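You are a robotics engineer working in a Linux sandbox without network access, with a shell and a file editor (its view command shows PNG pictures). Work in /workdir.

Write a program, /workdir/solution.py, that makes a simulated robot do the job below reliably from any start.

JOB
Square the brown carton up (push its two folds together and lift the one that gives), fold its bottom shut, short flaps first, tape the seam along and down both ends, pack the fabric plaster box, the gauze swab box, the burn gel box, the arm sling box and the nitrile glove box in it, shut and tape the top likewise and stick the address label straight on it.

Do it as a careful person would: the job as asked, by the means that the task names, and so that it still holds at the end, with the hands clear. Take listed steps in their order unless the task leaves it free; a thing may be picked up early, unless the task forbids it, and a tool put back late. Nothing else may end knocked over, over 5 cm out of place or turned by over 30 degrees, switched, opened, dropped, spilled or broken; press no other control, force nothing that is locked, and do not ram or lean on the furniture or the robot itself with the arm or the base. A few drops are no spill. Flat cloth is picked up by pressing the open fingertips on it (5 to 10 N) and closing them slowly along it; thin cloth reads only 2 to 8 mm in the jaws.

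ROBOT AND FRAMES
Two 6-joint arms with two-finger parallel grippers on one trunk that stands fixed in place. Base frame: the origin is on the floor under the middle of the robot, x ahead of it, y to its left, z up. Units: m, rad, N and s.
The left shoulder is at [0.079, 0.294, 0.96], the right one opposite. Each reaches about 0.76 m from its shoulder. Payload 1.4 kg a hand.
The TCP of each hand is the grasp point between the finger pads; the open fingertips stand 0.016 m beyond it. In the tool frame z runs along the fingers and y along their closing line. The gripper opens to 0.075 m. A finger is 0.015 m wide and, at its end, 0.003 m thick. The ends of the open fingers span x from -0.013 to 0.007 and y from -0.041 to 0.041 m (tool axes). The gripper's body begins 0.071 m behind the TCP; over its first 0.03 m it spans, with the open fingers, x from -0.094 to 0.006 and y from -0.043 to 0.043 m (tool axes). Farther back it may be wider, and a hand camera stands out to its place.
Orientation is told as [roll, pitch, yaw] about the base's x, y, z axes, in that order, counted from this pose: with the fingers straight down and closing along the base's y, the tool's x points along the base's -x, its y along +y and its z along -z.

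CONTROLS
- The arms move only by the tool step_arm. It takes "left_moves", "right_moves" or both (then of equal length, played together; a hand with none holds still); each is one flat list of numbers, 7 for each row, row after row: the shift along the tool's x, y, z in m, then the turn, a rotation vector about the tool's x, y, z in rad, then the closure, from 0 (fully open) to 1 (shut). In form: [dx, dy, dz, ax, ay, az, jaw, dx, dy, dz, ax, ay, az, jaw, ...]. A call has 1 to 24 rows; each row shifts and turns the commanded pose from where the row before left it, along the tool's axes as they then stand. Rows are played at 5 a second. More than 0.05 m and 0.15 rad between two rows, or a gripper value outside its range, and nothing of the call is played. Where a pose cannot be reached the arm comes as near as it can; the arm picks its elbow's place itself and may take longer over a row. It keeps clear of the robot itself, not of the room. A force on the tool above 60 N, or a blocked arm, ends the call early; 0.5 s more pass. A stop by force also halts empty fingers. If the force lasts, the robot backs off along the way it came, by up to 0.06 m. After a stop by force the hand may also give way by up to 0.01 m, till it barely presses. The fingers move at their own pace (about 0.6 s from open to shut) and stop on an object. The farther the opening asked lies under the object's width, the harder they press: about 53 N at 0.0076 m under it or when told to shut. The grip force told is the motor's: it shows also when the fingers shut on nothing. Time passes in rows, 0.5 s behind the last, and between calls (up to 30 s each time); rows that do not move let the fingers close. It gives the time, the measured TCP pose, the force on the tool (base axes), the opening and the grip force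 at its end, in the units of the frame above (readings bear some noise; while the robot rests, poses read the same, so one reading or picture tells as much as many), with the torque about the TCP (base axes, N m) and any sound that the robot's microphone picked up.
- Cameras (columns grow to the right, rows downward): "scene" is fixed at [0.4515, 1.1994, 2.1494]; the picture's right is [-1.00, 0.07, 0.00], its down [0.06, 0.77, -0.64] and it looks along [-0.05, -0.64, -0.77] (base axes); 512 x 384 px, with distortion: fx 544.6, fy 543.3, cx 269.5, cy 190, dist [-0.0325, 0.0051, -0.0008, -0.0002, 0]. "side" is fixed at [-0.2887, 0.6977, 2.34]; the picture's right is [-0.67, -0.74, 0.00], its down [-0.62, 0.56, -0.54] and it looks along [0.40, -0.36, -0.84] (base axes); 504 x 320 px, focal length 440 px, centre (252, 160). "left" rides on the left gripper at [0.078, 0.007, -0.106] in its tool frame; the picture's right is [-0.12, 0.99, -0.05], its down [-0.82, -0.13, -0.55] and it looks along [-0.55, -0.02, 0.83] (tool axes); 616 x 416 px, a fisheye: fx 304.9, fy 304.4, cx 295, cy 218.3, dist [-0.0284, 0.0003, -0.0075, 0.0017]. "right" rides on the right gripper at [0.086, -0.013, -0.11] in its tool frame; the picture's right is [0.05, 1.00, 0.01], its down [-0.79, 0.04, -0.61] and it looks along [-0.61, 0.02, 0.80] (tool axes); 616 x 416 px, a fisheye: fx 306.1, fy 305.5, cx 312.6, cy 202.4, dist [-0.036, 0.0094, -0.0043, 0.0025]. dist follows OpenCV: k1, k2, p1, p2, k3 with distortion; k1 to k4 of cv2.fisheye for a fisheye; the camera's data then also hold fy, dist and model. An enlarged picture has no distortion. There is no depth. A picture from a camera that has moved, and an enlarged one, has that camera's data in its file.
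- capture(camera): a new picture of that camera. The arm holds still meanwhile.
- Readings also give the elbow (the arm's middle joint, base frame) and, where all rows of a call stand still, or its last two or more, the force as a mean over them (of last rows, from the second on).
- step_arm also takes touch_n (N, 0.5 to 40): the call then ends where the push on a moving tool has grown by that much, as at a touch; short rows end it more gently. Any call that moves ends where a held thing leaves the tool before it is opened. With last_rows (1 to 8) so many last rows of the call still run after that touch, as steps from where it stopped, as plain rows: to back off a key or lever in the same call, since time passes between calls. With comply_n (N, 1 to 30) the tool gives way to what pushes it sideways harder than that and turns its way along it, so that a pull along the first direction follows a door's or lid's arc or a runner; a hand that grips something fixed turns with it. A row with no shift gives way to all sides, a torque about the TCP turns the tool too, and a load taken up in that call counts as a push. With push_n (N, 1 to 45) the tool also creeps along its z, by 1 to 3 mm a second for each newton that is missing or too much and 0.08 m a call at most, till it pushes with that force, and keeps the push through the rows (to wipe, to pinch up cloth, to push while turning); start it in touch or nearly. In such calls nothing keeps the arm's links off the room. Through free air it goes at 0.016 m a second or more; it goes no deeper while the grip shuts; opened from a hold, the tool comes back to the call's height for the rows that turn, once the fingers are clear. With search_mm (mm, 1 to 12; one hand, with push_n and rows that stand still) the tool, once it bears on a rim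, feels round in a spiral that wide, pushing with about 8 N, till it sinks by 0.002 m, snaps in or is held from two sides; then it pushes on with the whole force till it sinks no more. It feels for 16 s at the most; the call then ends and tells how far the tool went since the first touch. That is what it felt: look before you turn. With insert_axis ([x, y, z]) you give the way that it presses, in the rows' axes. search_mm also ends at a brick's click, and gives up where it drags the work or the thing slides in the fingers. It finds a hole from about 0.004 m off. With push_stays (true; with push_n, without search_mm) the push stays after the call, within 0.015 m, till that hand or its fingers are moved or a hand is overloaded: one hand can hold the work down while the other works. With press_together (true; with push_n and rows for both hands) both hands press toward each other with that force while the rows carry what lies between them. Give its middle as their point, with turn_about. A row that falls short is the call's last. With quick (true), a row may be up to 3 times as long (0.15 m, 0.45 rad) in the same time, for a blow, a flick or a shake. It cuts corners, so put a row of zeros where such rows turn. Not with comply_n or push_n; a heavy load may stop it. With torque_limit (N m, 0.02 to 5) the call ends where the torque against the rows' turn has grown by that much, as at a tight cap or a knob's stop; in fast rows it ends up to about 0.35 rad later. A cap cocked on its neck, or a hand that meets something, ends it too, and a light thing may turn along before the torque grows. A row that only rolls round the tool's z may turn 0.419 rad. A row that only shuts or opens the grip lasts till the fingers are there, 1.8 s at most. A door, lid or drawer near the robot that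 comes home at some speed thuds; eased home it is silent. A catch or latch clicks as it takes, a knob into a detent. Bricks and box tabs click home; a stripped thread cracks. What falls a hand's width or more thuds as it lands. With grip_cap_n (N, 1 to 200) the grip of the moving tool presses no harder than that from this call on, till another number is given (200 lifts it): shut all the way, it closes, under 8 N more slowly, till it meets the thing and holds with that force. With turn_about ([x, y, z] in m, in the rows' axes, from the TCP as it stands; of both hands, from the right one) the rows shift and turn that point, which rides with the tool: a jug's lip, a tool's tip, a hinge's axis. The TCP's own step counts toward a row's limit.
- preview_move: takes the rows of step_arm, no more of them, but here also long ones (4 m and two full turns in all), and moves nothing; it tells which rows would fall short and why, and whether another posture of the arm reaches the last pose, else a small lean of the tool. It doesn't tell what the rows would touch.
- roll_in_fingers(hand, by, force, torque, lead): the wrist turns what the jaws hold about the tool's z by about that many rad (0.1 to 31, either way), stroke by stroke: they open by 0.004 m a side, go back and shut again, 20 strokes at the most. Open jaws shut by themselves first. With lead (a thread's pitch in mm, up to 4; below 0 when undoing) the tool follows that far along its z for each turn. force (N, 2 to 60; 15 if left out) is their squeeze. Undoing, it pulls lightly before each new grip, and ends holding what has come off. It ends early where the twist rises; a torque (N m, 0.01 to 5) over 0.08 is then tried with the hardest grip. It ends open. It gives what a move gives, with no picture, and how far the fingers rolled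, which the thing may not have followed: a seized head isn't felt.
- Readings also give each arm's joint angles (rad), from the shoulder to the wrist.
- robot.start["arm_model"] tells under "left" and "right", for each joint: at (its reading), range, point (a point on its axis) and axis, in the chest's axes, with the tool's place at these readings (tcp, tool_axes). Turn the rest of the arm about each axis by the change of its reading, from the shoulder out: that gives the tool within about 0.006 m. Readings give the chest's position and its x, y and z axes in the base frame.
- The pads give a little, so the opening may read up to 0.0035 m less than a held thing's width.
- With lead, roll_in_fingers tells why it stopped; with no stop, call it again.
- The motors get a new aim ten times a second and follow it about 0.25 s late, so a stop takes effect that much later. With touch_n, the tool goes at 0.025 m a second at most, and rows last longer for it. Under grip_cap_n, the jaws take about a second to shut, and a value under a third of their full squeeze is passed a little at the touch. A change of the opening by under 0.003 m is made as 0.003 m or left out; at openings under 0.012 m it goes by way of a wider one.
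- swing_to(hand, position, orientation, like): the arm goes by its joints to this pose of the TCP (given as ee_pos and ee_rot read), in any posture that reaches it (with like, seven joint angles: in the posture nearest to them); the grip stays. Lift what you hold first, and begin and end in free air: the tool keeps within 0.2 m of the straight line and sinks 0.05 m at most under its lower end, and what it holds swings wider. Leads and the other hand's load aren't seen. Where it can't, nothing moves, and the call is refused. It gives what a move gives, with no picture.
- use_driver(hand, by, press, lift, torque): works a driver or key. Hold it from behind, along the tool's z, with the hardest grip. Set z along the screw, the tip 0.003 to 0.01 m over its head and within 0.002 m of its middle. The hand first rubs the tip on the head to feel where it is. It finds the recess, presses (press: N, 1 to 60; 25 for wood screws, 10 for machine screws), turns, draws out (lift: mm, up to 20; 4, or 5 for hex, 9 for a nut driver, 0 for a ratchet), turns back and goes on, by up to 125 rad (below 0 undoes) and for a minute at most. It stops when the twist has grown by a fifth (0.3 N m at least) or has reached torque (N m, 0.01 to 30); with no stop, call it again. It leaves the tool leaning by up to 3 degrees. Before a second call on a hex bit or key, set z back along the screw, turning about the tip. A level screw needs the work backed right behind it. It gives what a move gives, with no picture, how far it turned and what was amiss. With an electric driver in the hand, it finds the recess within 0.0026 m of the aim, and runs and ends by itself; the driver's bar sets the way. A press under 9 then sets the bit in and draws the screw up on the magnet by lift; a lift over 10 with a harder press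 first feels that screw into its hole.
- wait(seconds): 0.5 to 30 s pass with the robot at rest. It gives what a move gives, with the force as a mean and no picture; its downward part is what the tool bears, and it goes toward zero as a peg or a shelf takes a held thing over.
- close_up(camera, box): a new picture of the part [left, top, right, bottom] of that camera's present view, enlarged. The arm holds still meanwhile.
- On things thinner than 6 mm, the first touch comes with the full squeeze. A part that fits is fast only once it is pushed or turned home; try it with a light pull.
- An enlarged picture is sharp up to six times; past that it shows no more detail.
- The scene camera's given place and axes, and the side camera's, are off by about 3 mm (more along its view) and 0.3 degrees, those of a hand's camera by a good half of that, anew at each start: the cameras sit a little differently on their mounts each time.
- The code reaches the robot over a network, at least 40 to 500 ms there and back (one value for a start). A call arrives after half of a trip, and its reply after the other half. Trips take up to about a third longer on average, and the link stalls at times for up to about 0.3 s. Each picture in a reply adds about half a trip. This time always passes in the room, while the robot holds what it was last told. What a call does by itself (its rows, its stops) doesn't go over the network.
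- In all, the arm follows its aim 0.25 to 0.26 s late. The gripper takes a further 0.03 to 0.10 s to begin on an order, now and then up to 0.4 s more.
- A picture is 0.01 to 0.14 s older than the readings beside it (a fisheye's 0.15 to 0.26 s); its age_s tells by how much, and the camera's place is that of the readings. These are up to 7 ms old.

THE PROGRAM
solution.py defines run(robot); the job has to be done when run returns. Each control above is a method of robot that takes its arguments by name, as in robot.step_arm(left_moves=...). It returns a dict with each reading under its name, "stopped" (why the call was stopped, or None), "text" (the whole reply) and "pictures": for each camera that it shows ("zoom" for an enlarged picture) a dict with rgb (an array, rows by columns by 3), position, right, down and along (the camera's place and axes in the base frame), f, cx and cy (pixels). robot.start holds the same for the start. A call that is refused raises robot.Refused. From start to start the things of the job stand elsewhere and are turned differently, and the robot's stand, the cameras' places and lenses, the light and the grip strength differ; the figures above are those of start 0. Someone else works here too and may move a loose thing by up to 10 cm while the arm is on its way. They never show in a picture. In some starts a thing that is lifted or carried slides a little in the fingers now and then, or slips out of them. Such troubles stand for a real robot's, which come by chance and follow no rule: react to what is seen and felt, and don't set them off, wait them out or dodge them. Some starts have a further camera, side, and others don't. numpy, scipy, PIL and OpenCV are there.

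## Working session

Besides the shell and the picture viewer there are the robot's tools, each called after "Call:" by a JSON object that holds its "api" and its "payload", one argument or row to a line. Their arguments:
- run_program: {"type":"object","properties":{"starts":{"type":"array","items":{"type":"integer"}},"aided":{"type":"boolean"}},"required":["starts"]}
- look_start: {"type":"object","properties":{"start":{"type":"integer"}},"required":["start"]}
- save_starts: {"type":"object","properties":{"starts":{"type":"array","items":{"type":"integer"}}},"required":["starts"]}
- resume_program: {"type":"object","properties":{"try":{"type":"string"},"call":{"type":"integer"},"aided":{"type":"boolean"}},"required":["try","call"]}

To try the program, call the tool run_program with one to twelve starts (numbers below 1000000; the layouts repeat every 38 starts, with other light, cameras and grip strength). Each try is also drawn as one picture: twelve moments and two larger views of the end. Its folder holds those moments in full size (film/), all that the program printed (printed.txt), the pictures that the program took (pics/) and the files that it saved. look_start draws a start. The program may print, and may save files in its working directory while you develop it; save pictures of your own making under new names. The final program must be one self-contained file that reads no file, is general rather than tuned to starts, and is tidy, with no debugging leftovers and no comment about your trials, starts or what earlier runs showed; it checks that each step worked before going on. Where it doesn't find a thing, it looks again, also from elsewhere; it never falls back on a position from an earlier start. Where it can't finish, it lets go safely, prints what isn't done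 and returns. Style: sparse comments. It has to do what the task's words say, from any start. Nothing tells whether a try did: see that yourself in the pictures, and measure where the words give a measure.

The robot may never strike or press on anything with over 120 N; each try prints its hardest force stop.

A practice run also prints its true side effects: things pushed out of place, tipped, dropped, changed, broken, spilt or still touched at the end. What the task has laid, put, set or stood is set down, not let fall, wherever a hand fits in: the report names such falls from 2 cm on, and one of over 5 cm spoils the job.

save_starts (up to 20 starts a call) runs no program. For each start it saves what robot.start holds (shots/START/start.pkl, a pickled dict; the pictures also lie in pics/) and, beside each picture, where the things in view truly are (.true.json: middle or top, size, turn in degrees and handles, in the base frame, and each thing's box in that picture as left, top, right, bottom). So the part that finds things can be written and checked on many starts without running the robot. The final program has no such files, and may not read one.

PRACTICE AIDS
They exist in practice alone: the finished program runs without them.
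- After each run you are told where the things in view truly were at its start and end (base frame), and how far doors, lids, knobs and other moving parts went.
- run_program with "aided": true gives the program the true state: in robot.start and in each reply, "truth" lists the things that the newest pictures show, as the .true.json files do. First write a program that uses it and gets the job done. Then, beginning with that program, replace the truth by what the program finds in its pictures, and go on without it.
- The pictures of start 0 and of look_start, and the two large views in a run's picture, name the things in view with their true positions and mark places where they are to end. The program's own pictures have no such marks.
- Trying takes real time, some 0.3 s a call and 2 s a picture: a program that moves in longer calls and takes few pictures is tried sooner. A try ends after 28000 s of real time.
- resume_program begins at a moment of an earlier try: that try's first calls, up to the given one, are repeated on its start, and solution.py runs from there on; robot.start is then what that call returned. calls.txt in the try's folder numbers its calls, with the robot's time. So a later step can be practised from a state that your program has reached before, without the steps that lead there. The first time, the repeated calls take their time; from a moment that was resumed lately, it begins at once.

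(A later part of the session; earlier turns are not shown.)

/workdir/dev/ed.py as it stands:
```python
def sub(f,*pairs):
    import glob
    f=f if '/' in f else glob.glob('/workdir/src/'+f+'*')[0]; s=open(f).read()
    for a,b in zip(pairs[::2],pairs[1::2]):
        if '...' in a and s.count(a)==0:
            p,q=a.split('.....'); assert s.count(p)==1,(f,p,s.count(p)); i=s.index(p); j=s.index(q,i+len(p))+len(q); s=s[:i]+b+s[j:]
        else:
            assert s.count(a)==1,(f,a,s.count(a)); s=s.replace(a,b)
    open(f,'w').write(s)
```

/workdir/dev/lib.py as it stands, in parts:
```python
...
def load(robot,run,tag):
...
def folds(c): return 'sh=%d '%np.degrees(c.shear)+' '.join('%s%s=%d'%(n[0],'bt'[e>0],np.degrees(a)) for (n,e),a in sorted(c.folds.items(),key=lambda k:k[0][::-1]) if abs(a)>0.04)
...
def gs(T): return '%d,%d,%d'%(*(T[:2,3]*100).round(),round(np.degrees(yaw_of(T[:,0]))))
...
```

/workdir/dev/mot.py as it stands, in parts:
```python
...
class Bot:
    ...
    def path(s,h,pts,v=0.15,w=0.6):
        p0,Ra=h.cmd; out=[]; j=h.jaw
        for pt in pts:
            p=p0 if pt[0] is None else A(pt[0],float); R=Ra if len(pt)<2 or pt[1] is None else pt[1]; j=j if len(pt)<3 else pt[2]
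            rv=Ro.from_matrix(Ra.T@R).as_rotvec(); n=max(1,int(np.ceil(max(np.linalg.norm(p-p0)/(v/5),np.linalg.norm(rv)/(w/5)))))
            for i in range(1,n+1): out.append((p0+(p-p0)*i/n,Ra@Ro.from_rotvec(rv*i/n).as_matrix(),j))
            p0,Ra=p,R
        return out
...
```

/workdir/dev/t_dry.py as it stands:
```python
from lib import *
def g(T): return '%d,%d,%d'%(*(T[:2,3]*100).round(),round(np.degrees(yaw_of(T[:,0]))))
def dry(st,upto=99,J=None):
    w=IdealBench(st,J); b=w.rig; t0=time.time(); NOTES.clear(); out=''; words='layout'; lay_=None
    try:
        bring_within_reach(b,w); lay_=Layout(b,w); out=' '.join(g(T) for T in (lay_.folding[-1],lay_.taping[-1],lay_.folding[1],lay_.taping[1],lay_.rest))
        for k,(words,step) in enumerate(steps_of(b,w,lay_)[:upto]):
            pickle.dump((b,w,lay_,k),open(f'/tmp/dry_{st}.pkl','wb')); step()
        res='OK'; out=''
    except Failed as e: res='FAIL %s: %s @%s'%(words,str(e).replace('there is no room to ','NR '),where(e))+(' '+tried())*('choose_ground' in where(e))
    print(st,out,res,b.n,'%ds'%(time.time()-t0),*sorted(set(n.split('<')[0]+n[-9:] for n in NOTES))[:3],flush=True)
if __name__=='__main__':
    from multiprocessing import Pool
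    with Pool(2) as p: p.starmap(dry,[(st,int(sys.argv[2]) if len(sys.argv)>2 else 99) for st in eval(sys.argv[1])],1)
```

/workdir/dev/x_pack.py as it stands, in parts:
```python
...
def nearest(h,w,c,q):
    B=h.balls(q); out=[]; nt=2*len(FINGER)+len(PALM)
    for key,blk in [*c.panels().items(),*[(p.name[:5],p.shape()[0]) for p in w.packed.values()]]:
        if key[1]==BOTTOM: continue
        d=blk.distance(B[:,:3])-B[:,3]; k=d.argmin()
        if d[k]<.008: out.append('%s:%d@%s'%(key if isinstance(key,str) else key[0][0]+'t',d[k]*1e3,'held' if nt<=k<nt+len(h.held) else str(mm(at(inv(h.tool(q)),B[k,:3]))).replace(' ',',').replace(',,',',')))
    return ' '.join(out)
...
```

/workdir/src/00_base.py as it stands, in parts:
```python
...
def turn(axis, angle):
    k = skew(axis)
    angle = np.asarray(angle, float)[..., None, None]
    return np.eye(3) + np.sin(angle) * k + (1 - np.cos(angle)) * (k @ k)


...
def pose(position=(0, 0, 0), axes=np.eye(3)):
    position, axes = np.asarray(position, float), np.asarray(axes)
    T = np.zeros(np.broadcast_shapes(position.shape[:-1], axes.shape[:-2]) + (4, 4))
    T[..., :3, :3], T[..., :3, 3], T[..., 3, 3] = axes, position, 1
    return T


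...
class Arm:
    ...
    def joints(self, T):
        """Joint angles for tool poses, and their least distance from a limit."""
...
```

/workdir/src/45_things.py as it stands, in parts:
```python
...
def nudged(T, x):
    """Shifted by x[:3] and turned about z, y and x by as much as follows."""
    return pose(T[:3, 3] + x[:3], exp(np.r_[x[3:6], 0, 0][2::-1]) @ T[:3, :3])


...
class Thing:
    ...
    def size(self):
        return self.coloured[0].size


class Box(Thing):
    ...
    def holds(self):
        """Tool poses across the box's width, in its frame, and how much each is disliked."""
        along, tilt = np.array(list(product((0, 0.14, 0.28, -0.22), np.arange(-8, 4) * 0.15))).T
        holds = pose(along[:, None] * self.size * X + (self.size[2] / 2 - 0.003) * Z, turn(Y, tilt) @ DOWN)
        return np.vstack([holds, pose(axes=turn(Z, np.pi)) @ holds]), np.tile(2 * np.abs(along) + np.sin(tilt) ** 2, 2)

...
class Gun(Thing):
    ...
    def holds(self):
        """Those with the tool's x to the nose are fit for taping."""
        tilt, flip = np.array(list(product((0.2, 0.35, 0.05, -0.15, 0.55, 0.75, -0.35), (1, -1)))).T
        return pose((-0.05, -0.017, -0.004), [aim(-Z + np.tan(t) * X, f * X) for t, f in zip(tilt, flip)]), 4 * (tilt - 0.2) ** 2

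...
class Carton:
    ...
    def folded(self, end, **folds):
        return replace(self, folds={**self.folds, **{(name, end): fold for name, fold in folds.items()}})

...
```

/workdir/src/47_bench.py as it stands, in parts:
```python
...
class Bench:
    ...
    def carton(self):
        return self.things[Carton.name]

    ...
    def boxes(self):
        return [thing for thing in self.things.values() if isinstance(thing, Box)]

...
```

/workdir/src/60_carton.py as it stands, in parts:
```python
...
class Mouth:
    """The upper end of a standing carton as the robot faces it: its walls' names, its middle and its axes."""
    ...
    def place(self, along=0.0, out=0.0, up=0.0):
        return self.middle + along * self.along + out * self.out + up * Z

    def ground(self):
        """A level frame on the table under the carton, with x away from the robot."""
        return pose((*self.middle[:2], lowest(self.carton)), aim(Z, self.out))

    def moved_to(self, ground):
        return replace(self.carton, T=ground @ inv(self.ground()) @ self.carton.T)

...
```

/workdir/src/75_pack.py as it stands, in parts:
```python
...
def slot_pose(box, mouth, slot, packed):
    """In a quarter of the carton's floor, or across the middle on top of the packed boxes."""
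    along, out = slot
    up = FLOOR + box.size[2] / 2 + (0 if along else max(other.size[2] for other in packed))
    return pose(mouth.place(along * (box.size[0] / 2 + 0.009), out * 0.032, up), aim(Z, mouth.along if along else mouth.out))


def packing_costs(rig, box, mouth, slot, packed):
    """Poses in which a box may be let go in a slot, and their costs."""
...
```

```bash
cd /workdir && cat > dev/t1.py <<'EOF'
from x_pack import *
for st in (6,35):
    b,w,lay,k=pickle.load(open(f'/tmp/dry_{st}.pkl','rb')); m=Mouth(w.carton); print(st,k,gs(m.ground()),folds(w.carton),m.near,m.left,m.along.round(2))
    box=w.boxes[0]; H=box.holds()[0]
    along,tilt=np.tile(np.array(list(product((0, 0.14, 0.28, -0.22), np.arange(-8, 4) * 0.15))).T,2)
    for slot in ((1,-1),(1,1),(0,0)):
        P,c=packing_costs(b,box,m,slot,list(w.packed.values()))
        for hi,h in enumerate(b.hands):
            h.gap=box.size[1]+.006
            for i in np.argsort(c[:,hi].ravel())[:6:2]:
                p,j=divmod(i,len(H)); print(' ',slot,h.name[0],p,j>=48,along[j],round(np.degrees(tilt[j])),round(c[p,hi,j],1),nearest(h,w,w.carton,h.joints(P[p]@H[j])[0]))
EOF
dev/py t1.py | cut -c1-190
```

```text
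6 13 41,-3,40 sh=88 bb=90 fb=90 lb=90 rb=90 back left [-0.64  0.77 -0.  ]
  (1, -1) l 4 True 0.28 0 115.3 rt:-16@[-116,,22,-166] back:0@[-85,-40,-60] bt:-2@[-85,-40,-60] lt:-20@[,87,,0,-118] nitri:6@[-26,32,-12] fabri:5@[-21,31,-4] gauze:-1@[,2,33,-12]
  (1, -1) l 1 True 0.28 0 117.8 rt:-9@[-117,,18,-166] back:-13@[-85,-40,-60] bt:-11@[-85,-40,-60] lt:-24@[,87,,0,-118] fabri:6@[-21,30,-4] gauze:1@[,2,32,-12]
  (1, -1) l 0 True 0.28 -43 118.2 back:0@[,-6,-40,-60] bt:2@[-32,-40,-60] lt:-17@[,-44,,0,-145] gauze:-2@[,0,34,-22]
  (1, -1) r 1 False 0.14 -52 106.9 ft:-9@[,-42,-75,-166] right:-2@[,87,,0,-118] back:-5@[,-6,40,-60] bt:0@[-32,40,-60] fabri:-16@[,87,,0,-118] gauze:-4@[,-1,-34,-22]
  (1, -1) r 10 False -0.22 -17 108.2 ft:-9@[,-55,-74,-166] rt:-4@[,87,,0,-118] back:1@[,-5,39,-46] bt:1@[,-6,40,-60] lt:0@[-85,40,-60] gauze:5@[-17,-29,,3]
  (1, -1) r 10 False 0.0 -26 108.9 ft:-11@[,-54,-74,-166] right:5@[,87,,0,-118] rt:1@[,87,,0,-118] back:2@[,-5,38,-46] bt:1@[,-6,40,-60] lt:-2@[-85,40,-60] gauze:3@[-17,-30,,3]
  (1, 1) l 5 True 0.28 0 116.1 front:0@[-85,40,-60] ft:-2@[-85,40,-60] rt:-12@[-119,,-4,-166] lt:-21@[,87,,0,-118] nitri:3@[-26,-32,-12] gauze:-4@[,-6,-28,14]
  (1, 1) l 7 True 0.14 9 117.5 rt:-18@[-117,,16,-166] lt:-22@[,87,,0,-118] gauze:-2@[-12,29,,9]
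  (1, 1) l 1 True 0.14 9 117.6 front:5@[,-6,40,-60] ft:5@[,-6,40,-60] rt:-23@[-117,,17,-166] lt:-21@[,87,,0,-118] gauze:-4@[-21,31,-4]
  (1, 1) r 4 True 0.28 17 2.5 ft:5@[,-47,,75,-166] bt:6@[,-44,,0,-180] lt:4@[,87,,0,-118] fabri:2@[-31,-34,-22] gauze:-3@[-12,29,,9]
  (1, 1) r 1 False 0.14 -34 3.1 front:2@[-42,-39,-46] ft:-1@[,-53,-74,-166] right:5@[,87,,0,-118] lt:-3@[-85,40,-60] gauze:-1@[-3,28,14]
  (1, 1) r 0 False -0.22 -17 3.4 front:1@[,-6,-40,-60] ft:1@[,-6,-40,-60] right:5@[,87,,0,-118] rt:-4@[,87,,0,-118] left:7@[-85,40,-60] lt:3@[-85,40,-60] gauze:0@[,4,-31,-4]
  (0, 0) l 1 False -0.22 9 3.8 ft:0@[-88,-33,-83] bt:7@[,87,,0,-118]
  (0, 0) l 1 False -0.22 -9 4.7 bt:0@[,22,,0,-126]
  (0, 0) l 2 True -0.22 17 105.2 ft:2@[,87,,0,-118] back:1@[-85,-40,-60] bt:-9@[-88,33,-83] gauze:7@[,-7,-28,14]
  (0, 0) r 1 False -0.22 9 3.8 ft:0@[-88,-33,-83] bt:7@[,87,,0,-118]
  (0, 0) r 1 False -0.22 -17 108.1 bt:0@[,,5,,0,-128]
  (0, 0) r 1 False -0.22 -26 109.5 bt:-9@[,-5,,0,-83]
35 14 53,-2,25 sh=88 bb=90 fb=90 lb=90 rb=90 back left [-0.42  0.91 -0.  ]
  (1, -1) l 11 True -0.22 -34 116.5 back:-1@[,-5,-39,-46] bt:-3@[,-6,-41,-60] left:-2@[,-6,41,-60] lt:-20@[,-44,,0,-145] gauze:-1@[,5,30,14]
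  (1, -1) l 4 True 0.28 -34 118.7 ft:1@[-105,,44,-166] lt:-10@[,22,,0,-126] fabri:2@[,1,33,-12] gauze:-4@[,5,29,14]
  (1, -1) l 2 True 0.28 -43 119.3 back:-3@[,-6,-41,-60] bt:2@[-32,-41,-60] lt:-21@[,-44,,0,-145] fabri:1@[,3,31,-4] gauze:-4@[,-6,-30,,9]
  (1, -1) r 1 False 0.0 -34 108.4 ft:-10@[,-66,-72,-166] right:-4@[,87,,0,-118] rt:0@[,87,,0,-118] back:-4@[,-6,41,-60] bt:-1@[,-6,41,-60] fabri:4@[,2,-34,-12] gauze:-2@[-12,30,,9]
  (1, -1) r 1 False 0.28 -43 109.2 ft:-13@[,-68,-71,-166] back:-3@[,-6,41,-60] bt:2@[-32,41,-60] lt:2@[-85,41,-60] fabri:1@[,4,-31,-4] burn :1@[,87,,0,-118] gauze:-2@[,3,32,-4]
  (1, -1) r 1 False 0.0 -43 109.4 ft:-12@[,-64,-72,-166] right:-9@[,87,,0,-118] back:-6@[,-6,41,-60] bt:0@[-32,41,-60] fabri:3@[,2,-33,-12] burn :1@[,87,,0,-118] gauze:-2@[-12,30,,9]
  (1, 1) l 10 True -0.22 -34 118.1 front:-1@[,-5,39,-46] ft:-3@[,-6,41,-60] left:-3@[,-6,-41,-60] lt:-20@[,-44,,0,-145] fabri:0@[,6,-29,15] gauze:3@[,2,-33,-12]
  (1, 1) l 5 True 0.28 -34 118.9 lt:-10@[,22,,0,-126] fabri:-2@[,6,-29,14] gauze:-4@[,0,-35,-22]
  (1, 1) l 0 True 0.28 -43 119.3 front:-1@[,-6,41,-60] ft:1@[-32,41,-60] lt:-17@[,-44,,0,-145] fabri:3@[,6,-29,15] gauze:-4@[,-1,-35,-22]
  (1, 1) r 3 False 0.0 -26 3.1 right:2@[,87,,0,-118] rt:2@[,87,,0,-118] left:6@[-85,41,-60] lt:-1@[-85,41,-60] fabri:1@[,5,30,15] gauze:-6@[,-8,34,-12]
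  (1, 1) r 3 False 0.28 -43 3.5 ft:4@[,-53,-74,-166] lt:5@[-85,41,-60] nitri:1@[,87,,0,-118] fabri:1@[,5,30,14] gauze:-6@[,-1,36,-22]
  (1, 1) r 1 False 0.14 -43 3.8 front:2@[-42,-39,-46] ft:-1@[,-66,-72,-166] right:0@[,87,,0,-118] nitri:0@[,87,,0,-118] fabri:0@[-7,30,14] gauze:-4@[,-1,36,-22]
  (0, 0) l 1 False -0.22 -26 109.3 bt:-10@[,-5,-33,-83]
  (0, 0) l 1 False 0.0 -34 114.4 bt:-7@[,-44,,0,-110]
  (0, 0) l 1 False -0.22 -34 115.9 back:5@[,-5,-40,-46] bt:-22@[,-44,,0,-110]
  (0, 0) r 1 False -0.22 -9 4.1 bt:2@[,22,,0,-126]
  (0, 0) r 1 False -0.22 -26 108.4 bt:-10@[,-5,-33,-83]
  (0, 0) r 0 False -0.22 -17 111.3 bt:-5@[,31,,0,-125]
```

```bash
cd /workdir && python3 - <<'EOF'
import sys; sys.path.insert(0,'/workdir/dev')
from ed import sub
sub('75','''    """In a quarter of the carton's floor, or across the middle on top''','''    """In a quarter of the carton's floor, or in the middle on top''',
'''out * 0.032, up), aim(Z, mouth.along if along else mouth.out))''','''out * 0.031 + 0.004, up), aim(Z, mouth.along))''',
'''for (lean, lift), yaw in product(((0.15, 0), (0.3, 0), (0.2, 0.006), (0.2, 0.011)), (0, -0.15, 0.15))])''',
'''for lean, lift, yaw in product((0.05, 0.18, 0.3), (0, 0.007, 0.014), (0, -0.15, 0.15))])''',
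'''[pose(place + off * mouth.out, aim(Z, mouth.out)) for off in (0, -0.022, 0.022)]''',
'''[pose(place + off * way, aim(Z, way)) for off, way in product((0, -0.02, 0.02), (mouth.out, mouth.along))]''',
'''0.004 + 0.005 * (key[1] == TOP))
             for key''','''0.005)
             for key''')
EOF
cat > dev/t1.py <<'EOF'
from lib import *
for st in (6,35,18):
    b,w,lay,k=pickle.load(open(f'/tmp/dry_{st}.pkl','rb'))
    for g in (lay.folding[1],nudged(lay.folding[1],(-.02,-.02,0,.1)),nudged(lay.folding[1],(.02,.02,0,-.1))):
      m=Mouth(Mouth(w.carton.folded(TOP,**dict.fromkeys(WALLS,0))).moved_to(g)); box=BOXES[1]
      along,tilt=np.tile(np.array(list(product((0, 0.14, 0.28, -0.22), np.arange(-8, 4) * 0.15))).T,2); o=[]
      for slot in QUARTERS+[ON_TOP]:
        packed=[replace(BOXES[0],T=slot_pose(BOXES[0],m,s,[])) for s in QUARTERS if s!=slot]
        P,c=packing_costs(b,box,m,slot,packed)
        o.append('/'.join('%.1f(%d)'%(c[:,h].min(),len(set(tilt[c[:,h].min(0)<100]))) if c[:,h].min()<100 else '-' for h in (0,1)))
      print(st,gs(g),*o)
EOF
dev/py t1.py
```

```text
6 41,-3,40 2.2(5)/4.3(4) 2.9(5)/3.4(7) -/4.8(4) -/3.3(7) 2.4(3)/1.0(5)
6 39,-5,46 2.2(5)/3.2(4) 2.9(5)/3.0(7) -/5.1(4) -/3.4(7) 2.4(3)/1.0(6)
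6 43,-1,34 2.2(5)/4.5(4) 2.9(5)/3.3(7) -/4.0(4) -/3.4(7) 2.5(3)/1.0(5)
35 52,-1,25 2.4(3)/5.5(3) 2.9(4)/3.4(7) -/5.0(2) -/3.4(7) -/-
35 50,-3,31 2.4(3)/4.5(4) 2.9(4)/3.3(7) -/4.8(4) -/3.3(7) -/5.6(2)
35 54,1,19 2.8(3)/- 3.0(4)/- -/5.7(1) -/3.6(5) -/-
18 48,-5,40 2.3(4)/3.2(4) 2.9(5)/3.0(7) -/5.1(4) -/3.3(7) 4.9(1)/1.1(6)
18 46,-7,46 2.3(4)/3.2(5) 2.9(4)/3.0(7) -/5.3(4) -/4.5(5) 4.6(1)/1.0(6)
18 50,-3,34 2.3(4)/4.5(4) 2.9(5)/3.4(7) -/4.8(4) -/3.3(7) 6.2(1)/2.0(5)
```

```bash
cd /workdir && python3 - <<'EOF'
import sys; sys.path.insert(0,'/workdir/dev')
from ed import sub
sub('75','''    if along:
        places.....    floor =''','''    if along:
        options = product([0], out * vec(0.05, 0.18, 0.3), (0, 0.007, 0.014, 0.03), (0, -0.15, 0.15))
    else:
        options = product((0, -0.04, 0.04), (0, 0.15, 0.3), (0, 0.012), (0, -0.3, 0.3, FLAT))
    off, lean, lift, yaw = np.array(list(options)).T
    places = pose(place + np.outer(off, mouth.along) + np.outer(0.024 * np.abs(lean) + lift, Z),
                  turn(mouth.along, -lean) @ turn(Z, yaw) @ aim(Z, mouth.along))
    floor =''','''costs + 200 * (places[:, 2, 3, None, None] - place[2])''','''costs + (5 * np.abs(lean) + 30 * np.abs(off) + 200 * lift + 20 * (lift > 0.02))[:, None, None]''')
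EOF
dev/py t1.py;  dev/py t_dry.py '[6,35]'
```

```text
6 41,-3,40 2.3(6)/4.3(6) 2.9(6)/3.6(8) 30.9(1)/4.8(6) 30.8(1)/3.6(8) 2.6(10)/1.0(11)
6 39,-5,46 2.3(6)/3.2(7) 2.9(6)/3.1(9) 30.8(1)/5.1(6) 30.9(1)/3.7(8) 2.6(10)/1.0(11)
6 43,-1,34 2.3(6)/4.5(6) 2.9(6)/3.7(8) 31.1(1)/4.1(6) 30.7(1)/3.5(8) 2.6(10)/1.0(11)
35 52,-1,25 2.5(4)/5.4(3) 3.0(5)/3.9(8) -/5.0(4) -/3.5(9) 2.7(6)/1.9(11)
35 50,-3,31 2.4(4)/4.5(6) 3.0(5)/3.6(8) -/4.8(6) -/3.6(8) 2.7(6)/1.4(11)
35 54,1,19 2.8(4)/- 3.0(4)/6.2(1) -/5.8(2) -/3.8(8) 2.8(6)/2.7(10)
18 48,-5,40 2.3(5)/3.2(7) 3.0(5)/3.1(9) -/5.1(6) -/3.8(8) 2.6(6)/1.1(11)
18 46,-7,46 2.3(5)/3.2(8) 3.0(5)/3.0(9) -/5.3(6) -/4.5(8) 2.6(6)/1.1(11)
18 50,-3,34 2.3(5)/4.5(6) 3.0(5)/3.6(8) -/4.8(6) -/3.6(8) 2.7(7)/1.4(11)
6  OK 619 93s
35  OK 758 104s limit r take:52 J4 -0.03
```

```bash
cd /workdir && dev/sol '' && sed -i 's/with Pool(2) as p/with Pool(int(os.environ.get("P",2)),maxtasksperchild=1) as p/' dev/t_dry.py && (P=1 nohup nice -n 19 dev/py t_dry.py 'range(38)' > /tmp/dry_all.txt 2>&1 &) ; (nohup sh -c 'for i in $(seq 200); do free -m | sed -n 2p; uptime; sleep 30; done' > /tmp/mem.txt 2>&1 &)
```

```text
import ok
```

Call:
{"api": "run_program", "payload": {
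  "starts": [77,78,80,82,85,87,94,111],
  "aided": true
}}

```text
start 77: the program ran to its end; ended at 223 s after 150 calls; force stops 0; side effects: rc burn gel broken; picture: runs/112_start77/film.png
truly, at the start (base frame, m): brown carton middle [0.449, -0.013, 0.733], turned -83.0 degrees; fabric plaster box middle [0.444, -0.491, 0.743], turned -47.0 degrees; brown carton inside top [0.405, -0.018, 0.809], turned -83.0 degrees; gauze swab box middle [0.507, 0.26, 0.749], turned -18.0 degrees; burn gel box middle [0.377, 0.138, 0.745], turned -113.0 degrees; arm sling box middle [0.62, -0.474, 0.745], turned 102.0 degrees; nitrile glove box middle [0.371, 0.323, 0.746], turned -136.0 degrees; address label middle [0.621, 0.225, 0.806], turned -75.0 degrees; red tape gun middle [0.537, -0.319, 0.76], turned -4.0 degrees; brown carton right bottom flap middle [0.386, -0.207, 0.735], turned to -0.0 degrees (shut 90.0, open 0.0); brown carton back bottom flap middle [0.378, -0.172, 0.742], turned to 0.0 degrees (shut 90.0, open 0.0); brown carton right wall middle [0.471, -0.197, 0.735], turned to 2.0 degrees (shut 90.0, open 0.0); brown carton back wall middle [0.466, -0.162, 0.742], turned to 178.0 degrees (shut 90.0, open 0.0)
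truly, at the end (base frame, m): brown carton middle [0.449, -0.013, 0.733], turned -83.0 degrees; fabric plaster box middle [0.444, -0.491, 0.743], turned -47.0 degrees; brown carton inside top [0.405, -0.018, 0.809], turned -83.0 degrees; gauze swab box middle [0.507, 0.26, 0.749], turned -18.0 degrees; burn gel box middle [0.372, 0.139, 0.745], turned -113.0 degrees; arm sling box middle [0.62, -0.474, 0.745], turned 102.0 degrees; nitrile glove box middle [0.371, 0.323, 0.746], turned -136.0 degrees; address label middle [0.621, 0.225, 0.806], turned -75.0 degrees
truly, parts that move: brown carton right bottom flap turns from 90 (shut) to 0 (open) degrees: -0 at the start, -0 to -0 on the way, -0 at the end; brown carton back bottom flap turns from 90 (shut) to 0 (open) degrees: 0 at the start, 0 to 0 on the way, 0 at the end; brown carton right wall turns from 90 (shut) to 0 (open) degrees: 2 at the start, 2 to 2 on the way, 2 at the end; brown carton back wall turns from 90 (shut) to 0 (open) degrees: 178 at the start, 178 to 178 on the way, 178 at the end; brown carton left bottom flap turns from 90 (shut) to 0 (open) degrees: 0 at the start, 0 to 0 on the way, 0 at the end; brown carton left wall turns from 90 (shut) to 0 (open) degrees: 2 at the start, 2 to 2 on the way, 2 at the end; brown carton left top flap turns from 90 (shut) to 0 (open) degrees: 0 at the start, 0 to 0 on the way, 0 at the end; brown carton front bottom flap turns from 90 (shut) to 0 (open) degrees: 0 at the start, 0 to 0 on the way, 0 at the end
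trouble: the burn gel box was not gripped
  77 take:47<relay:116<passes:89<put_aside:139<passes:89<make_room:111<pers
trouble: the burn gel box was not gripped
  109 take:47<relay:116<passes:89<put_aside:139<passes:89<make_room:111<pers
trouble: the burn gel box was not gripped
  142 take:47<relay:116<passes:89<put_aside:139<passes:89<make_room:111<pers
FAILED make room 150 the burn gel box was not gripped take:47<relay:116<passes:89<put_aside:139<passes:89<make_room:111<persist:28

start 78: the program ran to its end; ended at 2010 s after 1296 calls; force stops 0; side effects: rc gloves broken; picture: runs/112_start78/film.png
truly, at the start (base frame, m): brown carton middle [0.466, 0.009, 0.737], turned -114.0 degrees; fabric plaster box middle [0.372, 0.221, 0.747], turned -1.0 degrees; brown carton inside top [0.425, 0.026, 0.813], turned -114.0 degrees; gauze swab box middle [0.52, 0.226, 0.753], turned 180.0 degrees; burn gel box middle [0.4, -0.491, 0.749], turned 34.0 degrees; arm sling box middle [0.568, -0.552, 0.749], turned -8.0 degrees; nitrile glove box middle [0.329, 0.322, 0.75], turned 77.0 degrees; address label middle [0.612, 0.279, 0.809], turned -98.0 degrees; red tape gun middle [0.5, -0.33, 0.763], turned -53.0 degrees; brown carton right wall middle [0.391, -0.161, 0.738], turned to 2.0 degrees (shut 90.0, open 0.0); brown carton back top flap middle [0.487, -0.164, 0.745], turned to 0.0 degrees (shut 90.0, open 0.0)
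truly, at the end (base frame, m): brown carton middle [0.528, -0.061, 0.787], turned -41.0 degrees; address label middle [0.612, 0.279, 0.809], turned -98.0 degrees; red tape gun middle [0.355, -0.453, 0.763], turned 46.0 degrees
truly, parts that move: brown carton right wall turns from 90 (shut) to 0 (open) degrees: 2 at the start, 2 to 90.9 on the way, 89.2 at the end; brown carton back top flap turns from 90 (shut) to 0 (open) degrees: 0 at the start, -7.1 to 90.3 on the way, 90.2 at the end; brown carton right bottom flap turns from 90 (shut) to 0 (open) degrees: -0 at the start, -0 to 142.2 on the way, 89.7 at the end; brown carton back bottom flap turns from 90 (shut) to 0 (open) degrees: 0 at the start, -12.5 to 90.3 on the way, 90 at the end; brown carton back wall turns from 90 (shut) to 0 (open) degrees: 178 at the start, 45 to 178 on the way, 90.8 at the end; brown carton left bottom flap turns from 90 (shut) to 0 (open) degrees: 0 at the start, 0 to 133.7 on the way, 89.7 at the end; brown carton front bottom flap turns from 90 (shut) to 0 (open) degrees: 0 at the start, -6.2 to 90.3 on the way, 90 at the end; brown carton left wall turns from 90 (shut) to 0 (open) degrees: 2 at the start, 2 to 135 on the way, 89.2 at the end
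trouble: a flap was not gripped
  480 pinch_card:199<stand_up:187<stand:219<persist:28
trouble: the arm sling box has slipped out of the fingers
  557 see_held:192<lay:71<bring:158<pack_one:55<persist:28
trouble: the near flap does not stay folded
  882 fold_long_flaps:146<persist:28
trouble: the carton gives way to the roller
  1002 press:105<roll:114<lay_strip:175<tape_seam:195<persist:28
trouble: the carton gives way to the roller
  1093 press:105<roll:114<lay_strip:175<tape_seam:195<persist:28
trouble: the tape did not take all along the seam
  1289 tape_seam:201<persist:28
FAILED tape the top 1296 the tape did not take all along the seam tape_seam:201<persist:28

start 80: the program ran to its end; ended at 1590 s after 922 calls; force stops 0; side effects: none; picture: runs/112_start80/film.png
truly, at the start (base frame, m): brown carton middle [0.399, 0.068, 0.748], turned -91.0 degrees; fabric plaster box middle [0.258, 0.229, 0.759], turned 97.0 degrees; brown carton inside top [0.354, 0.069, 0.825], turned -91.0 degrees; gauze swab box middle [0.282, -0.409, 0.765], turned 115.0 degrees; burn gel box middle [0.331, 0.382, 0.761], turned -41.0 degrees; arm sling box middle [0.424, 0.222, 0.761], turned -150.0 degrees; nitrile glove box middle [0.502, -0.455, 0.762], turned 55.0 degrees; address label middle [0.531, 0.31, 0.821], turned -91.0 degrees; brown carton left bottom flap middle [0.315, 0.105, 0.754], turned to 0.0 degrees (shut 90.0, open 0.0); red tape gun middle [0.412, -0.28, 0.775], turned 10.0 degrees; brown carton front bottom flap middle [0.31, 0.07, 0.748], turned to 0.0 degrees (shut 90.0, open 0.0); brown carton left wall middle [0.4, 0.103, 0.754], turned to 2.0 degrees (shut 90.0, open 0.0); brown carton left top flap middle [0.484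, 0.101, 0.754], turned to 0.0 degrees (shut 90.0, open 0.0); brown carton front top flap middle [0.487, 0.066, 0.748], turned to 0.0 degrees (shut 90.0, open 0.0); brown carton back bottom flap middle [0.306, -0.079, 0.757], turned to 0.0 degrees (shut 90.0, open 0.0); brown carton back wall middle [0.395, -0.082, 0.757], turned to 178.0 degrees (shut 90.0, open 0.0)
truly, at the end (base frame, m): brown carton middle [0.399, -0.009, 0.798], turned -49.0 degrees; fabric plaster box middle [0.365, -0.114, 0.766], turned -50.0 degrees; arm sling box middle [0.326, -0.025, 0.804], turned -64.0 degrees; nitrile glove box middle [0.343, 0.002, 0.769], turned 135.0 degrees; address label middle [0.531, 0.31, 0.821], turned -91.0 degrees; red tape gun middle [0.341, -0.505, 0.775], turned -119.0 degrees; brown carton back top flap middle [0.286, -0.115, 0.887], turned to -1.8 degrees (shut 90.0, open 0.0); brown carton back wall middle [0.287, -0.114, 0.798], turned to 92.0 degrees (shut 90.0, open 0.0); brown carton right top flap middle [0.417, -0.145, 0.883], turned to -0.0 degrees (shut 90.0, open 0.0)
truly, parts that move: brown carton left bottom flap turns from 90 (shut) to 0 (open) degrees: 0 at the start, 0 to 133.1 on the way, 89.8 at the end; brown carton front bottom flap turns from 90 (shut) to 0 (open) degrees: 0 at the start, -3.3 to 90.3 on the way, 90.1 at the end; brown carton left wall turns from 90 (shut) to 0 (open) degrees: 2 at the start, 2 to 135 on the way, 88 at the end; brown carton left top flap turns from 90 (shut) to 0 (open) degrees: 0 at the start, -2.1 to 0 on the way, -1.5 at the end; brown carton front top flap turns from 90 (shut) to 0 (open) degrees: 0 at the start, -1.4 to 1.3 on the way, 1 at the end; brown carton back bottom flap turns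 from 90 (shut) to 0 (open) degrees: 0 at the start, -17.3 to 90.3 on the way, 90.1 at the end; brown carton back wall turns from 90 (shut) to 0 (open) degrees: 178 at the start, 45 to 178 on the way, 92 at the end; brown carton right bottom flap turns from 90 (shut) to 0 (open) degrees: -0 at the start, -0 to 139 on the way, 89.8 at the end
trouble: a flap was not gripped
  531 pinch_card:199<stand_up:187<stand:219<persist:28
trouble: a flap was not gripped
  557 pinch_card:199<stand_up:187<stand:219<persist:28
trouble: the left arm finds no free way
  822 travel:155<peek:141<seek:159<find:173<confirm:177<clasp:110<slide:211<
trouble: the carton is not to be found
  869 seek:170<find:173<review:201<persist:27
trouble: the left arm finds no free way
  914 travel:155<peek:141<seek:159<find:173<confirm:177<clasp:110<slide:211<
FAILED fold the top's short flaps 922 the left arm finds no free way travel:155<peek:141<seek:159<find:173<confirm:177<clasp:110<slide:211<stand:225<persist:28

start 82: the program ran to its end; ended at 2076 s after 1167 calls; force stops 0; side effects: none; picture: runs/112_start82/film.png
truly, at the start (base frame, m): brown carton middle [0.426, 0.04, 0.748], turned -86.0 degrees; fabric plaster box middle [0.422, 0.257, 0.758], turned -172.0 degrees; brown carton inside top [0.381, 0.037, 0.824], turned -86.0 degrees; gauze swab box middle [0.345, -0.452, 0.763], turned 34.0 degrees; burn gel box middle [0.402, 0.38, 0.76], turned 1.0 degrees; arm sling box middle [0.315, 0.28, 0.76], turned 151.0 degrees; nitrile glove box middle [0.589, -0.439, 0.761], turned 120.0 degrees; address label middle [0.537, 0.292, 0.821], turned -86.0 degrees; red tape gun middle [0.476, -0.301, 0.775], turned 8.0 degrees; brown carton right bottom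 flap middle [0.353, -0.15, 0.75], turned to -0.0 degrees (shut 90.0, open 0.0); brown carton back bottom flap middle [0.347, -0.115, 0.757], turned to 0.0 degrees (shut 90.0, open 0.0); brown carton right wall middle [0.437, -0.145, 0.75], turned to 2.0 degrees (shut 90.0, open 0.0); brown carton back wall middle [0.435, -0.11, 0.757], turned to 178.0 degrees (shut 90.0, open 0.0); label feeder middle [0.572, 0.294, 0.783], turned -86.0 degrees
truly, at the end (base frame, m): brown carton middle [0.551, 0.051, 0.798], turned -65.0 degrees; burn gel box middle [0.478, -0.04, 0.767], turned 106.0 degrees; address label middle [0.537, 0.292, 0.821], turned -86.0 degrees
truly, parts that move: brown carton right bottom flap turns from 90 (shut) to 0 (open) degrees: -0 at the start, -0 to 147.4 on the way, 89.7 at the end; brown carton back bottom flap turns from 90 (shut) to 0 (open) degrees: 0 at the start, -14 to 90.3 on the way, 90 at the end; brown carton right wall turns from 90 (shut) to 0 (open) degrees: 2 at the start, 2 to 88.7 on the way, 88.1 at the end; brown carton back wall turns from 90 (shut) to 0 (open) degrees: 178 at the start, 45 to 178 on the way, 91.9 at the end; brown carton left bottom flap turns from 90 (shut) to 0 (open) degrees: 0 at the start, 0 to 142 on the way, 89.7 at the end; brown carton left wall turns from 90 (shut) to 0 (open) degrees: 2 at the start, 2 to 135 on the way, 88.1 at the end; brown carton left top flap turns from 90 (shut) to 0 (open) degrees: 0 at the start, -0.2 to 137.2 on the way, 86.7 at the end; brown carton front bottom flap turns from 90 (shut) to 0 (open) degrees: 0 at the start, -1.8 to 90.3 on the way, 90 at the end
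trouble: the tape did not take all along the seam
  405 tape_seam:201<persist:28
trouble: the carton is not to be found
  987 seek:170<find:173<confirm:177<hold_long_flaps:148<lay_strip:172<tape_s
trouble: the tape does not take
  1112 lay_strip:176<tape_seam:195<persist:28
trouble: the carton is not to be found
  1160 seek:170<find:173<review:201<persist:27
FAILED tape the top 1167 the carton is not to be found seek:170<find:173<review:201<persist:27

start 85: the program ran to its end; ended at 216 s after 153 calls; force stops 0; side effects: none; picture: runs/112_start85/film.png
truly, at the start (base frame, m): brown carton middle [0.347, 0.031, 0.752], turned -85.0 degrees; fabric plaster box middle [0.479, 0.33, 0.762], turned 124.0 degrees; brown carton inside top [0.303, 0.027, 0.828], turned -85.0 degrees; gauze swab box middle [0.313, 0.26, 0.768], turned 78.0 degrees; burn gel box middle [0.404, -0.518, 0.764], turned 91.0 degrees; arm sling box middle [0.313, 0.385, 0.764], turned 152.0 degrees; nitrile glove box middle [0.246, -0.513, 0.765], turned 6.0 degrees; address label middle [0.593, 0.217, 0.824], turned -95.0 degrees; red tape gun middle [0.384, -0.306, 0.778], turned -31.0 degrees; brown carton left wall middle [0.344, 0.066, 0.758], turned to 2.0 degrees (shut 90.0, open 0.0); brown carton left top flap middle [0.428, 0.074, 0.758], turned to 0.0 degrees (shut 90.0, open 0.0); brown carton left bottom flap middle [0.259, 0.058, 0.758], turned to 0.0 degrees (shut 90.0, open 0.0); brown carton front top flap middle [0.435, 0.039, 0.752], turned to 0.0 degrees (shut 90.0, open 0.0); brown carton front bottom flap middle [0.259, 0.023, 0.752], turned to 0.0 degrees (shut 90.0, open 0.0); label feeder middle [0.628, 0.214, 0.787], turned -95.0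 degrees; brown carton right wall middle [0.364, -0.153, 0.754], turned to 2.0 degrees (shut 90.0, open 0.0)
truly, at the end (base frame, m): brown carton middle [0.347, 0.031, 0.751], turned -85.0 degrees; fabric plaster box middle [0.479, 0.33, 0.762], turned 124.0 degrees; brown carton inside top [0.303, 0.027, 0.828], turned -85.0 degrees; gauze swab box middle [0.313, 0.26, 0.768], turned 78.0 degrees; burn gel box middle [0.404, -0.518, 0.764], turned 91.0 degrees; arm sling box middle [0.313, 0.385, 0.764], turned 152.0 degrees; nitrile glove box middle [0.246, -0.513, 0.765], turned 6.0 degrees; address label middle [0.593, 0.217, 0.824], turned -95.0 degrees
truly, parts that move: brown carton left wall turns from 90 (shut) to 0 (open) degrees: 2 at the start, 2 to 2 on the way, 2 at the end; brown carton left top flap turns from 90 (shut) to 0 (open) degrees: 0 at the start, 0 to 0 on the way, 0 at the end; brown carton left bottom flap turns from 90 (shut) to 0 (open) degrees: 0 at the start, 0 to 0 on the way, 0 at the end; brown carton front top flap turns from 90 (shut) to 0 (open) degrees: 0 at the start, 0 to 0 on the way, -0 at the end; brown carton front bottom flap turns from 90 (shut) to 0 (open) degrees: 0 at the start, 0 to 0 on the way, 0 at the end; brown carton right wall turns from 90 (shut) to 0 (open) degrees: 2 at the start, 2 to 2 on the way, 2 at the end; brown carton back bottom flap turns from 90 (shut) to 0 (open) degrees: 0.1 at the start, 0.1 to 0.1 on the way, 0.1 at the end; brown carton back wall turns from 90 (shut) to 0 (open) degrees: 178 at the start, 178 to 178 on the way, 178 at the end
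trouble: a pose was out of reach
  98 play:217<shove:89<shift_flat:109<square_up:119<persist:28
trouble: a pose was out of reach
  122 play:217<shove:89<shift_flat:109<square_up:119<persist:28
trouble: a pose was out of reach
  145 play:217<shove:89<shift_flat:109<square_up:119<persist:28
FAILED square the carton 153 a pose was out of reach play:217<shove:89<shift_flat:109<square_up:119<persist:28

start 87: the program ran to its end; ended at 980 s after 635 calls; force stops 0; side effects: none; picture: runs/112_start87/film.png
truly, at the start (base frame, m): brown carton middle [0.425, -0.102, 0.746], turned -105.0 degrees; fabric plaster box middle [0.604, 0.221, 0.756], turned -32.0 degrees; brown carton inside top [0.382, -0.091, 0.822], turned -105.0 degrees; gauze swab box middle [0.414, 0.193, 0.762], turned -168.0 degrees; burn gel box middle [0.218, -0.567, 0.758], turned -18.0 degrees; arm sling box middle [0.435, 0.068, 0.758], turned 143.0 degrees; nitrile glove box middle [0.405, -0.646, 0.759], turned -57.0 degrees; address label middle [0.609, 0.102, 0.819], turned -105.0 degrees; red tape gun middle [0.369, -0.446, 0.773], turned -5.0 degrees; brown carton right bottom flap middle [0.295, -0.259, 0.748], turned to -0.0 degrees (shut 90.0, open 0.0); brown carton right wall middle [0.377, -0.281, 0.748], turned to 2.0 degrees (shut 90.0, open 0.0); brown carton back bottom flap middle [0.3, -0.224, 0.755], turned to 0.0 degrees (shut 90.0, open 0.0); brown carton back wall middle [0.386, -0.247, 0.755], turned to 178.0 degrees (shut 90.0, open 0.0); brown carton back top flap middle [0.472, -0.27, 0.755], turned to 0.0 degrees (shut 90.0, open 0.0)
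truly, at the end (base frame, m): brown carton middle [0.478, -0.108, 0.87], turned 145.0 degrees; fabric plaster box middle [0.604, 0.221, 0.756], turned -32.0 degrees; brown carton inside top [0.434, -0.171, 0.915], turned 145.0 degrees; gauze swab box middle [0.414, 0.193, 0.762], turned -168.0 degrees; burn gel box middle [0.229, -0.526, 0.758], turned -1.0 degrees; arm sling box middle [0.502, 0.224, 0.758], turned -105.0 degrees; nitrile glove box middle [0.479, -0.622, 0.759], turned 1.0 degrees; address label middle [0.609, 0.102, 0.819], turned -105.0 degrees; red tape gun middle [0.354, -0.558, 0.773], turned 46.0 degrees; brown carton back wall middle [0.387, -0.232, 0.87], turned to 91.5 degrees (shut 90.0, open 0.0); brown carton back bottom flap middle [0.409, -0.201, 0.921], turned to 90.3 degrees (shut 90.0, open 0.0); brown carton back top flap middle [0.388, -0.232, 0.782], turned to 1.4 degrees (shut 90.0, open 0.0); brown carton right bottom flap middle [0.371, -0.129, 0.917], turned to 90.0 degrees (shut 90.0, open 0.0); brown carton left bottom flap middle [0.494, -0.211, 0.917], turned to 90.0 degrees (shut 90.0, open 0.0); brown carton right wall middle [0.34, -0.107, 0.87], turned to 88.5 degrees (shut 90.0, open 0.0)
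truly, parts that move: brown carton right bottom flap turns from 90 (shut) to 0 (open) degrees: -0 at the start, -0 to 139.6 on the way, 90 at the end; brown carton right wall turns from 90 (shut) to 0 (open) degrees: 2 at the start, 2 to 135 on the way, 88.5 at the end; brown carton back bottom flap turns from 90 (shut) to 0 (open) degrees: 0 at the start, -12.7 to 90.3 on the way, 90.3 at the end; brown carton back wall turns from 90 (shut) to 0 (open) degrees: 178 at the start, 45 to 178 on the way, 91.5 at the end; brown carton back top flap turns from 90 (shut) to 0 (open) degrees: 0 at the start, -0.9 to 1.8 on the way, 1.4 at the end; brown carton front bottom flap turns from 90 (shut) to 0 (open) degrees: 0 at the start, -4 to 90.3 on the way, 90.2 at the end; brown carton left bottom flap turns from 90 (shut) to 0 (open) degrees: 0 at the start, 0 to 137.5 on the way, 90 at the end; brown carton left wall turns from 90 (shut) to 0 (open) degrees: 2 at the start, 2 to 135 on the way, 88.5 at the end
trouble: the carton gives way to the roller
  417 press:105<roll:114<lay_strip:181<tape_seam:195<persist:28
trouble: the carton gives way to the roller
  533 press:105<roll:114<lay_strip:181<tape_seam:195<persist:28
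trouble: the carton gives way to the roller
  613 press:105<roll:114<lay_strip:175<tape_seam:195<persist:28
FAILED tape the bottom 635 the carton gives way to the roller press:105<roll:114<lay_strip:175<tape_seam:195<persist:28

start 94: the program ran to its end; ended at 691 s after 377 calls; force stops 0; side effects: none; picture: runs/112_start94/film.png
truly, at the start (base frame, m): brown carton middle [0.392, 0.218, 0.747], turned -71.0 degrees; fabric plaster box middle [0.274, 0.37, 0.757], turned -168.0 degrees; brown carton inside top [0.35, 0.203, 0.823], turned -71.0 degrees; gauze swab box middle [0.685, -0.18, 0.763], turned 3.0 degrees; burn gel box middle [0.318, 0.488, 0.759], turned 90.0 degrees; arm sling box middle [0.524, -0.27, 0.759], turned -15.0 degrees; nitrile glove box middle [0.25, 0.49, 0.76], turned -78.0 degrees; address label middle [0.501, 0.555, 0.82], turned -49.0 degrees; brown carton left wall middle [0.38, 0.251, 0.753], turned to 2.0 degrees (shut 90.0, open 0.0); brown carton left bottom flap middle [0.3, 0.223, 0.753], turned to 0.0 degrees (shut 90.0, open 0.0); brown carton left top flap middle [0.461, 0.279, 0.753], turned to 0.0 degrees (shut 90.0, open 0.0); brown carton front bottom flap middle [0.308, 0.189, 0.747], turned to 0.0 degrees (shut 90.0, open 0.0); brown carton front top flap middle [0.476, 0.247, 0.747], turned to 0.0 degrees (shut 90.0, open 0.0); label feeder middle [0.527, 0.578, 0.782], turned -49.0 degrees; brown carton back wall middle [0.441, 0.077, 0.756], turned to 178.0 degrees (shut 90.0, open 0.0); brown carton back bottom flap middle [0.357, 0.047, 0.756], turned to 0.0 degrees (shut 90.0, open 0.0)
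truly, at the end (base frame, m): brown carton middle [0.48, 0.153, 0.871], turned 160.0 degrees; fabric plaster box middle [0.501, 0.452, 0.757], turned 105.0 degrees; gauze swab box middle [0.685, -0.18, 0.763], turned 3.0 degrees; burn gel box middle [0.318, 0.488, 0.759], turned 90.0 degrees; arm sling box middle [0.453, -0.277, 0.759], turned -91.0 degrees; nitrile glove box middle [0.25, 0.49, 0.76], turned -78.0 degrees; address label middle [0.501, 0.555, 0.82], turned -49.0 degrees; brown carton right wall middle [0.346, 0.121, 0.871], turned to 87.7 degrees (shut 90.0, open 0.0); brown carton right bottom flap middle [0.381, 0.106, 0.919], turned to 88.7 degrees (shut 90.0, open 0.0); brown carton front bottom flap middle [0.473, 0.132, 0.953], turned to 35.5 degrees (shut 90.0, open 0.0); brown carton right top flap middle [0.346, 0.121, 0.786], turned to -0.0 degrees (shut 90.0, open 0.0); brown carton back bottom flap middle [0.432, 0.039, 0.945], turned to 52.0 degrees (shut 90.0, open 0.0); brown carton front top flap middle [0.48, 0.154, 0.782], turned to -0.5 degrees (shut 90.0, open 0.0); brown carton back wall middle [0.422, 0.011, 0.871], turned to 92.3 degrees (shut 90.0, open 0.0); brown carton left bottom flap middle [0.521, 0.058, 0.919], turned to 88.2 degrees (shut 90.0, open 0.0)
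truly, parts that move: brown carton left wall turns from 90 (shut) to 0 (open) degrees: 2 at the start, 2 to 135 on the way, 87.7 at the end; brown carton left bottom flap turns from 90 (shut) to 0 (open) degrees: 0 at the start, 0 to 133 on the way, 88.2 at the end; brown carton left top flap turns from 90 (shut) to 0 (open) degrees: 0 at the start, 0 to 0 on the way, 0 at the end; brown carton front bottom flap turns from 90 (shut) to 0 (open) degrees: 0 at the start, -1.8 to 64.1 on the way, 35.5 at the end; brown carton front top flap turns from 90 (shut) to 0 (open) degrees: 0 at the start, -0.9 to 1.3 on the way, -0.5 at the end; brown carton back wall turns from 90 (shut) to 0 (open) degrees: 178 at the start, 45 to 178 on the way, 92.3 at the end; brown carton back bottom flap turns from 90 (shut) to 0 (open) degrees: 0 at the start, -12.3 to 90.1 on the way, 52 at the end; brown carton right bottom flap turns from 90 (shut) to 0 (open) degrees: -0 at the start, -0 to 137.1 on the way, 88.7 at the end
trouble: a move was stopped: stopped in row 4 (right hand): the held thing left the tool; the commanded pose is now the measured one
  310 play:214<take:52<relay:116<put_aside:140<fetch:151<lay_strip:168<tape_
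trouble: there is no room to move the tape gun
  357 relay:116<put_aside:140<fetch:151<lay_strip:168<tape_seam:195<persist:
trouble: there is no room to move the tape gun
  371 relay:116<put_aside:140<fetch:151<lay_strip:168<tape_seam:195<persist:
FAILED tape the bottom 377 there is no room to move the tape gun relay:116<put_aside:140<fetch:151<lay_strip:168<tape_seam:195<persist:28

start 111: the program ran to its end; ended at 1757 s after 1068 calls; force stops 0; side effects: none; picture: runs/112_start111/film.png
truly, at the start (base frame, m): brown carton middle [0.508, 0.161, 0.75], turned -75.0 degrees; fabric plaster box middle [0.508, -0.338, 0.761], turned -114.0 degrees; brown carton inside top [0.465, 0.149, 0.827], turned -75.0 degrees; gauze swab box middle [0.424, 0.501, 0.766], turned 15.0 degrees; burn gel box middle [0.625, -0.316, 0.763], turned -109.0 degrees; arm sling box middle [0.577, 0.506, 0.763], turned 18.0 degrees; nitrile glove box middle [0.45, 0.351, 0.764], turned 92.0 degrees; address label middle [0.667, 0.426, 0.823], turned -89.0 degrees; brown carton back bottom flap middle [0.461, -0.007, 0.759], turned to 0.0 degrees (shut 90.0, open 0.0); brown carton right bottom flap middle [0.474, -0.04, 0.753], turned to -0.0 degrees (shut 90.0, open 0.0); brown carton front bottom flap middle [0.422, 0.138, 0.75], turned to 0.0 degrees (shut 90.0, open 0.0); brown carton left bottom flap middle [0.417, 0.172, 0.756], turned to 0.0 degrees (shut 90.0, open 0.0); brown carton back wall middle [0.547, 0.016, 0.759], turned to 178.0 degrees (shut 90.0, open 0.0); brown carton left wall middle [0.499, 0.194, 0.756], turned to 2.0 degrees (shut 90.0, open 0.0); brown carton back top flap middle [0.633, 0.039, 0.759], turned to 0.0 degrees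 (shut 90.0, open 0.0); red tape gun middle [0.608, -0.162, 0.777], turned -10.0 degrees
truly, at the end (base frame, m): brown carton middle [0.619, 0.156, 0.801], turned -57.0 degrees; brown carton inside top [0.554, 0.115, 0.756], turned -57.0 degrees; address label middle [0.525, 0.09, 0.853], turned -147.0 degrees
truly, parts that move: brown carton back bottom flap turns from 90 (shut) to 0 (open) degrees: 0 at the start, -8.6 to 90.3 on the way, 90 at the end; brown carton right bottom flap turns from 90 (shut) to 0 (open) degrees: -0 at the start, -0 to 126.6 on the way, 89.7 at the end; brown carton front bottom flap turns from 90 (shut) to 0 (open) degrees: 0 at the start, -1.1 to 90.3 on the way, 90 at the end; brown carton left bottom flap turns from 90 (shut) to 0 (open) degrees: 0 at the start, 0 to 147.6 on the way, 89.7 at the end; brown carton back wall turns from 90 (shut) to 0 (open) degrees: 178 at the start, 45 to 178 on the way, 92.3 at the end; brown carton left wall turns from 90 (shut) to 0 (open) degrees: 2 at the start, 2 to 135 on the way, 87.7 at the end; brown carton back top flap turns from 90 (shut) to 0 (open) degrees: 0 at the start, -5.1 to 90.3 on the way, 90.2 at the end; brown carton left top flap turns from 90 (shut) to 0 (open) degrees: 0 at the start, -1.7 to 140.6 on the way, 89.9 at the end
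trouble: a move was stopped: stopped in row 22 (right hand): the arm was blocked; the commanded pose is now the measured one
  975 play:214<clasp:112<slide:211<return_gun:148<persist:28
DONE 1068 calls 2246 s 334 MB
```

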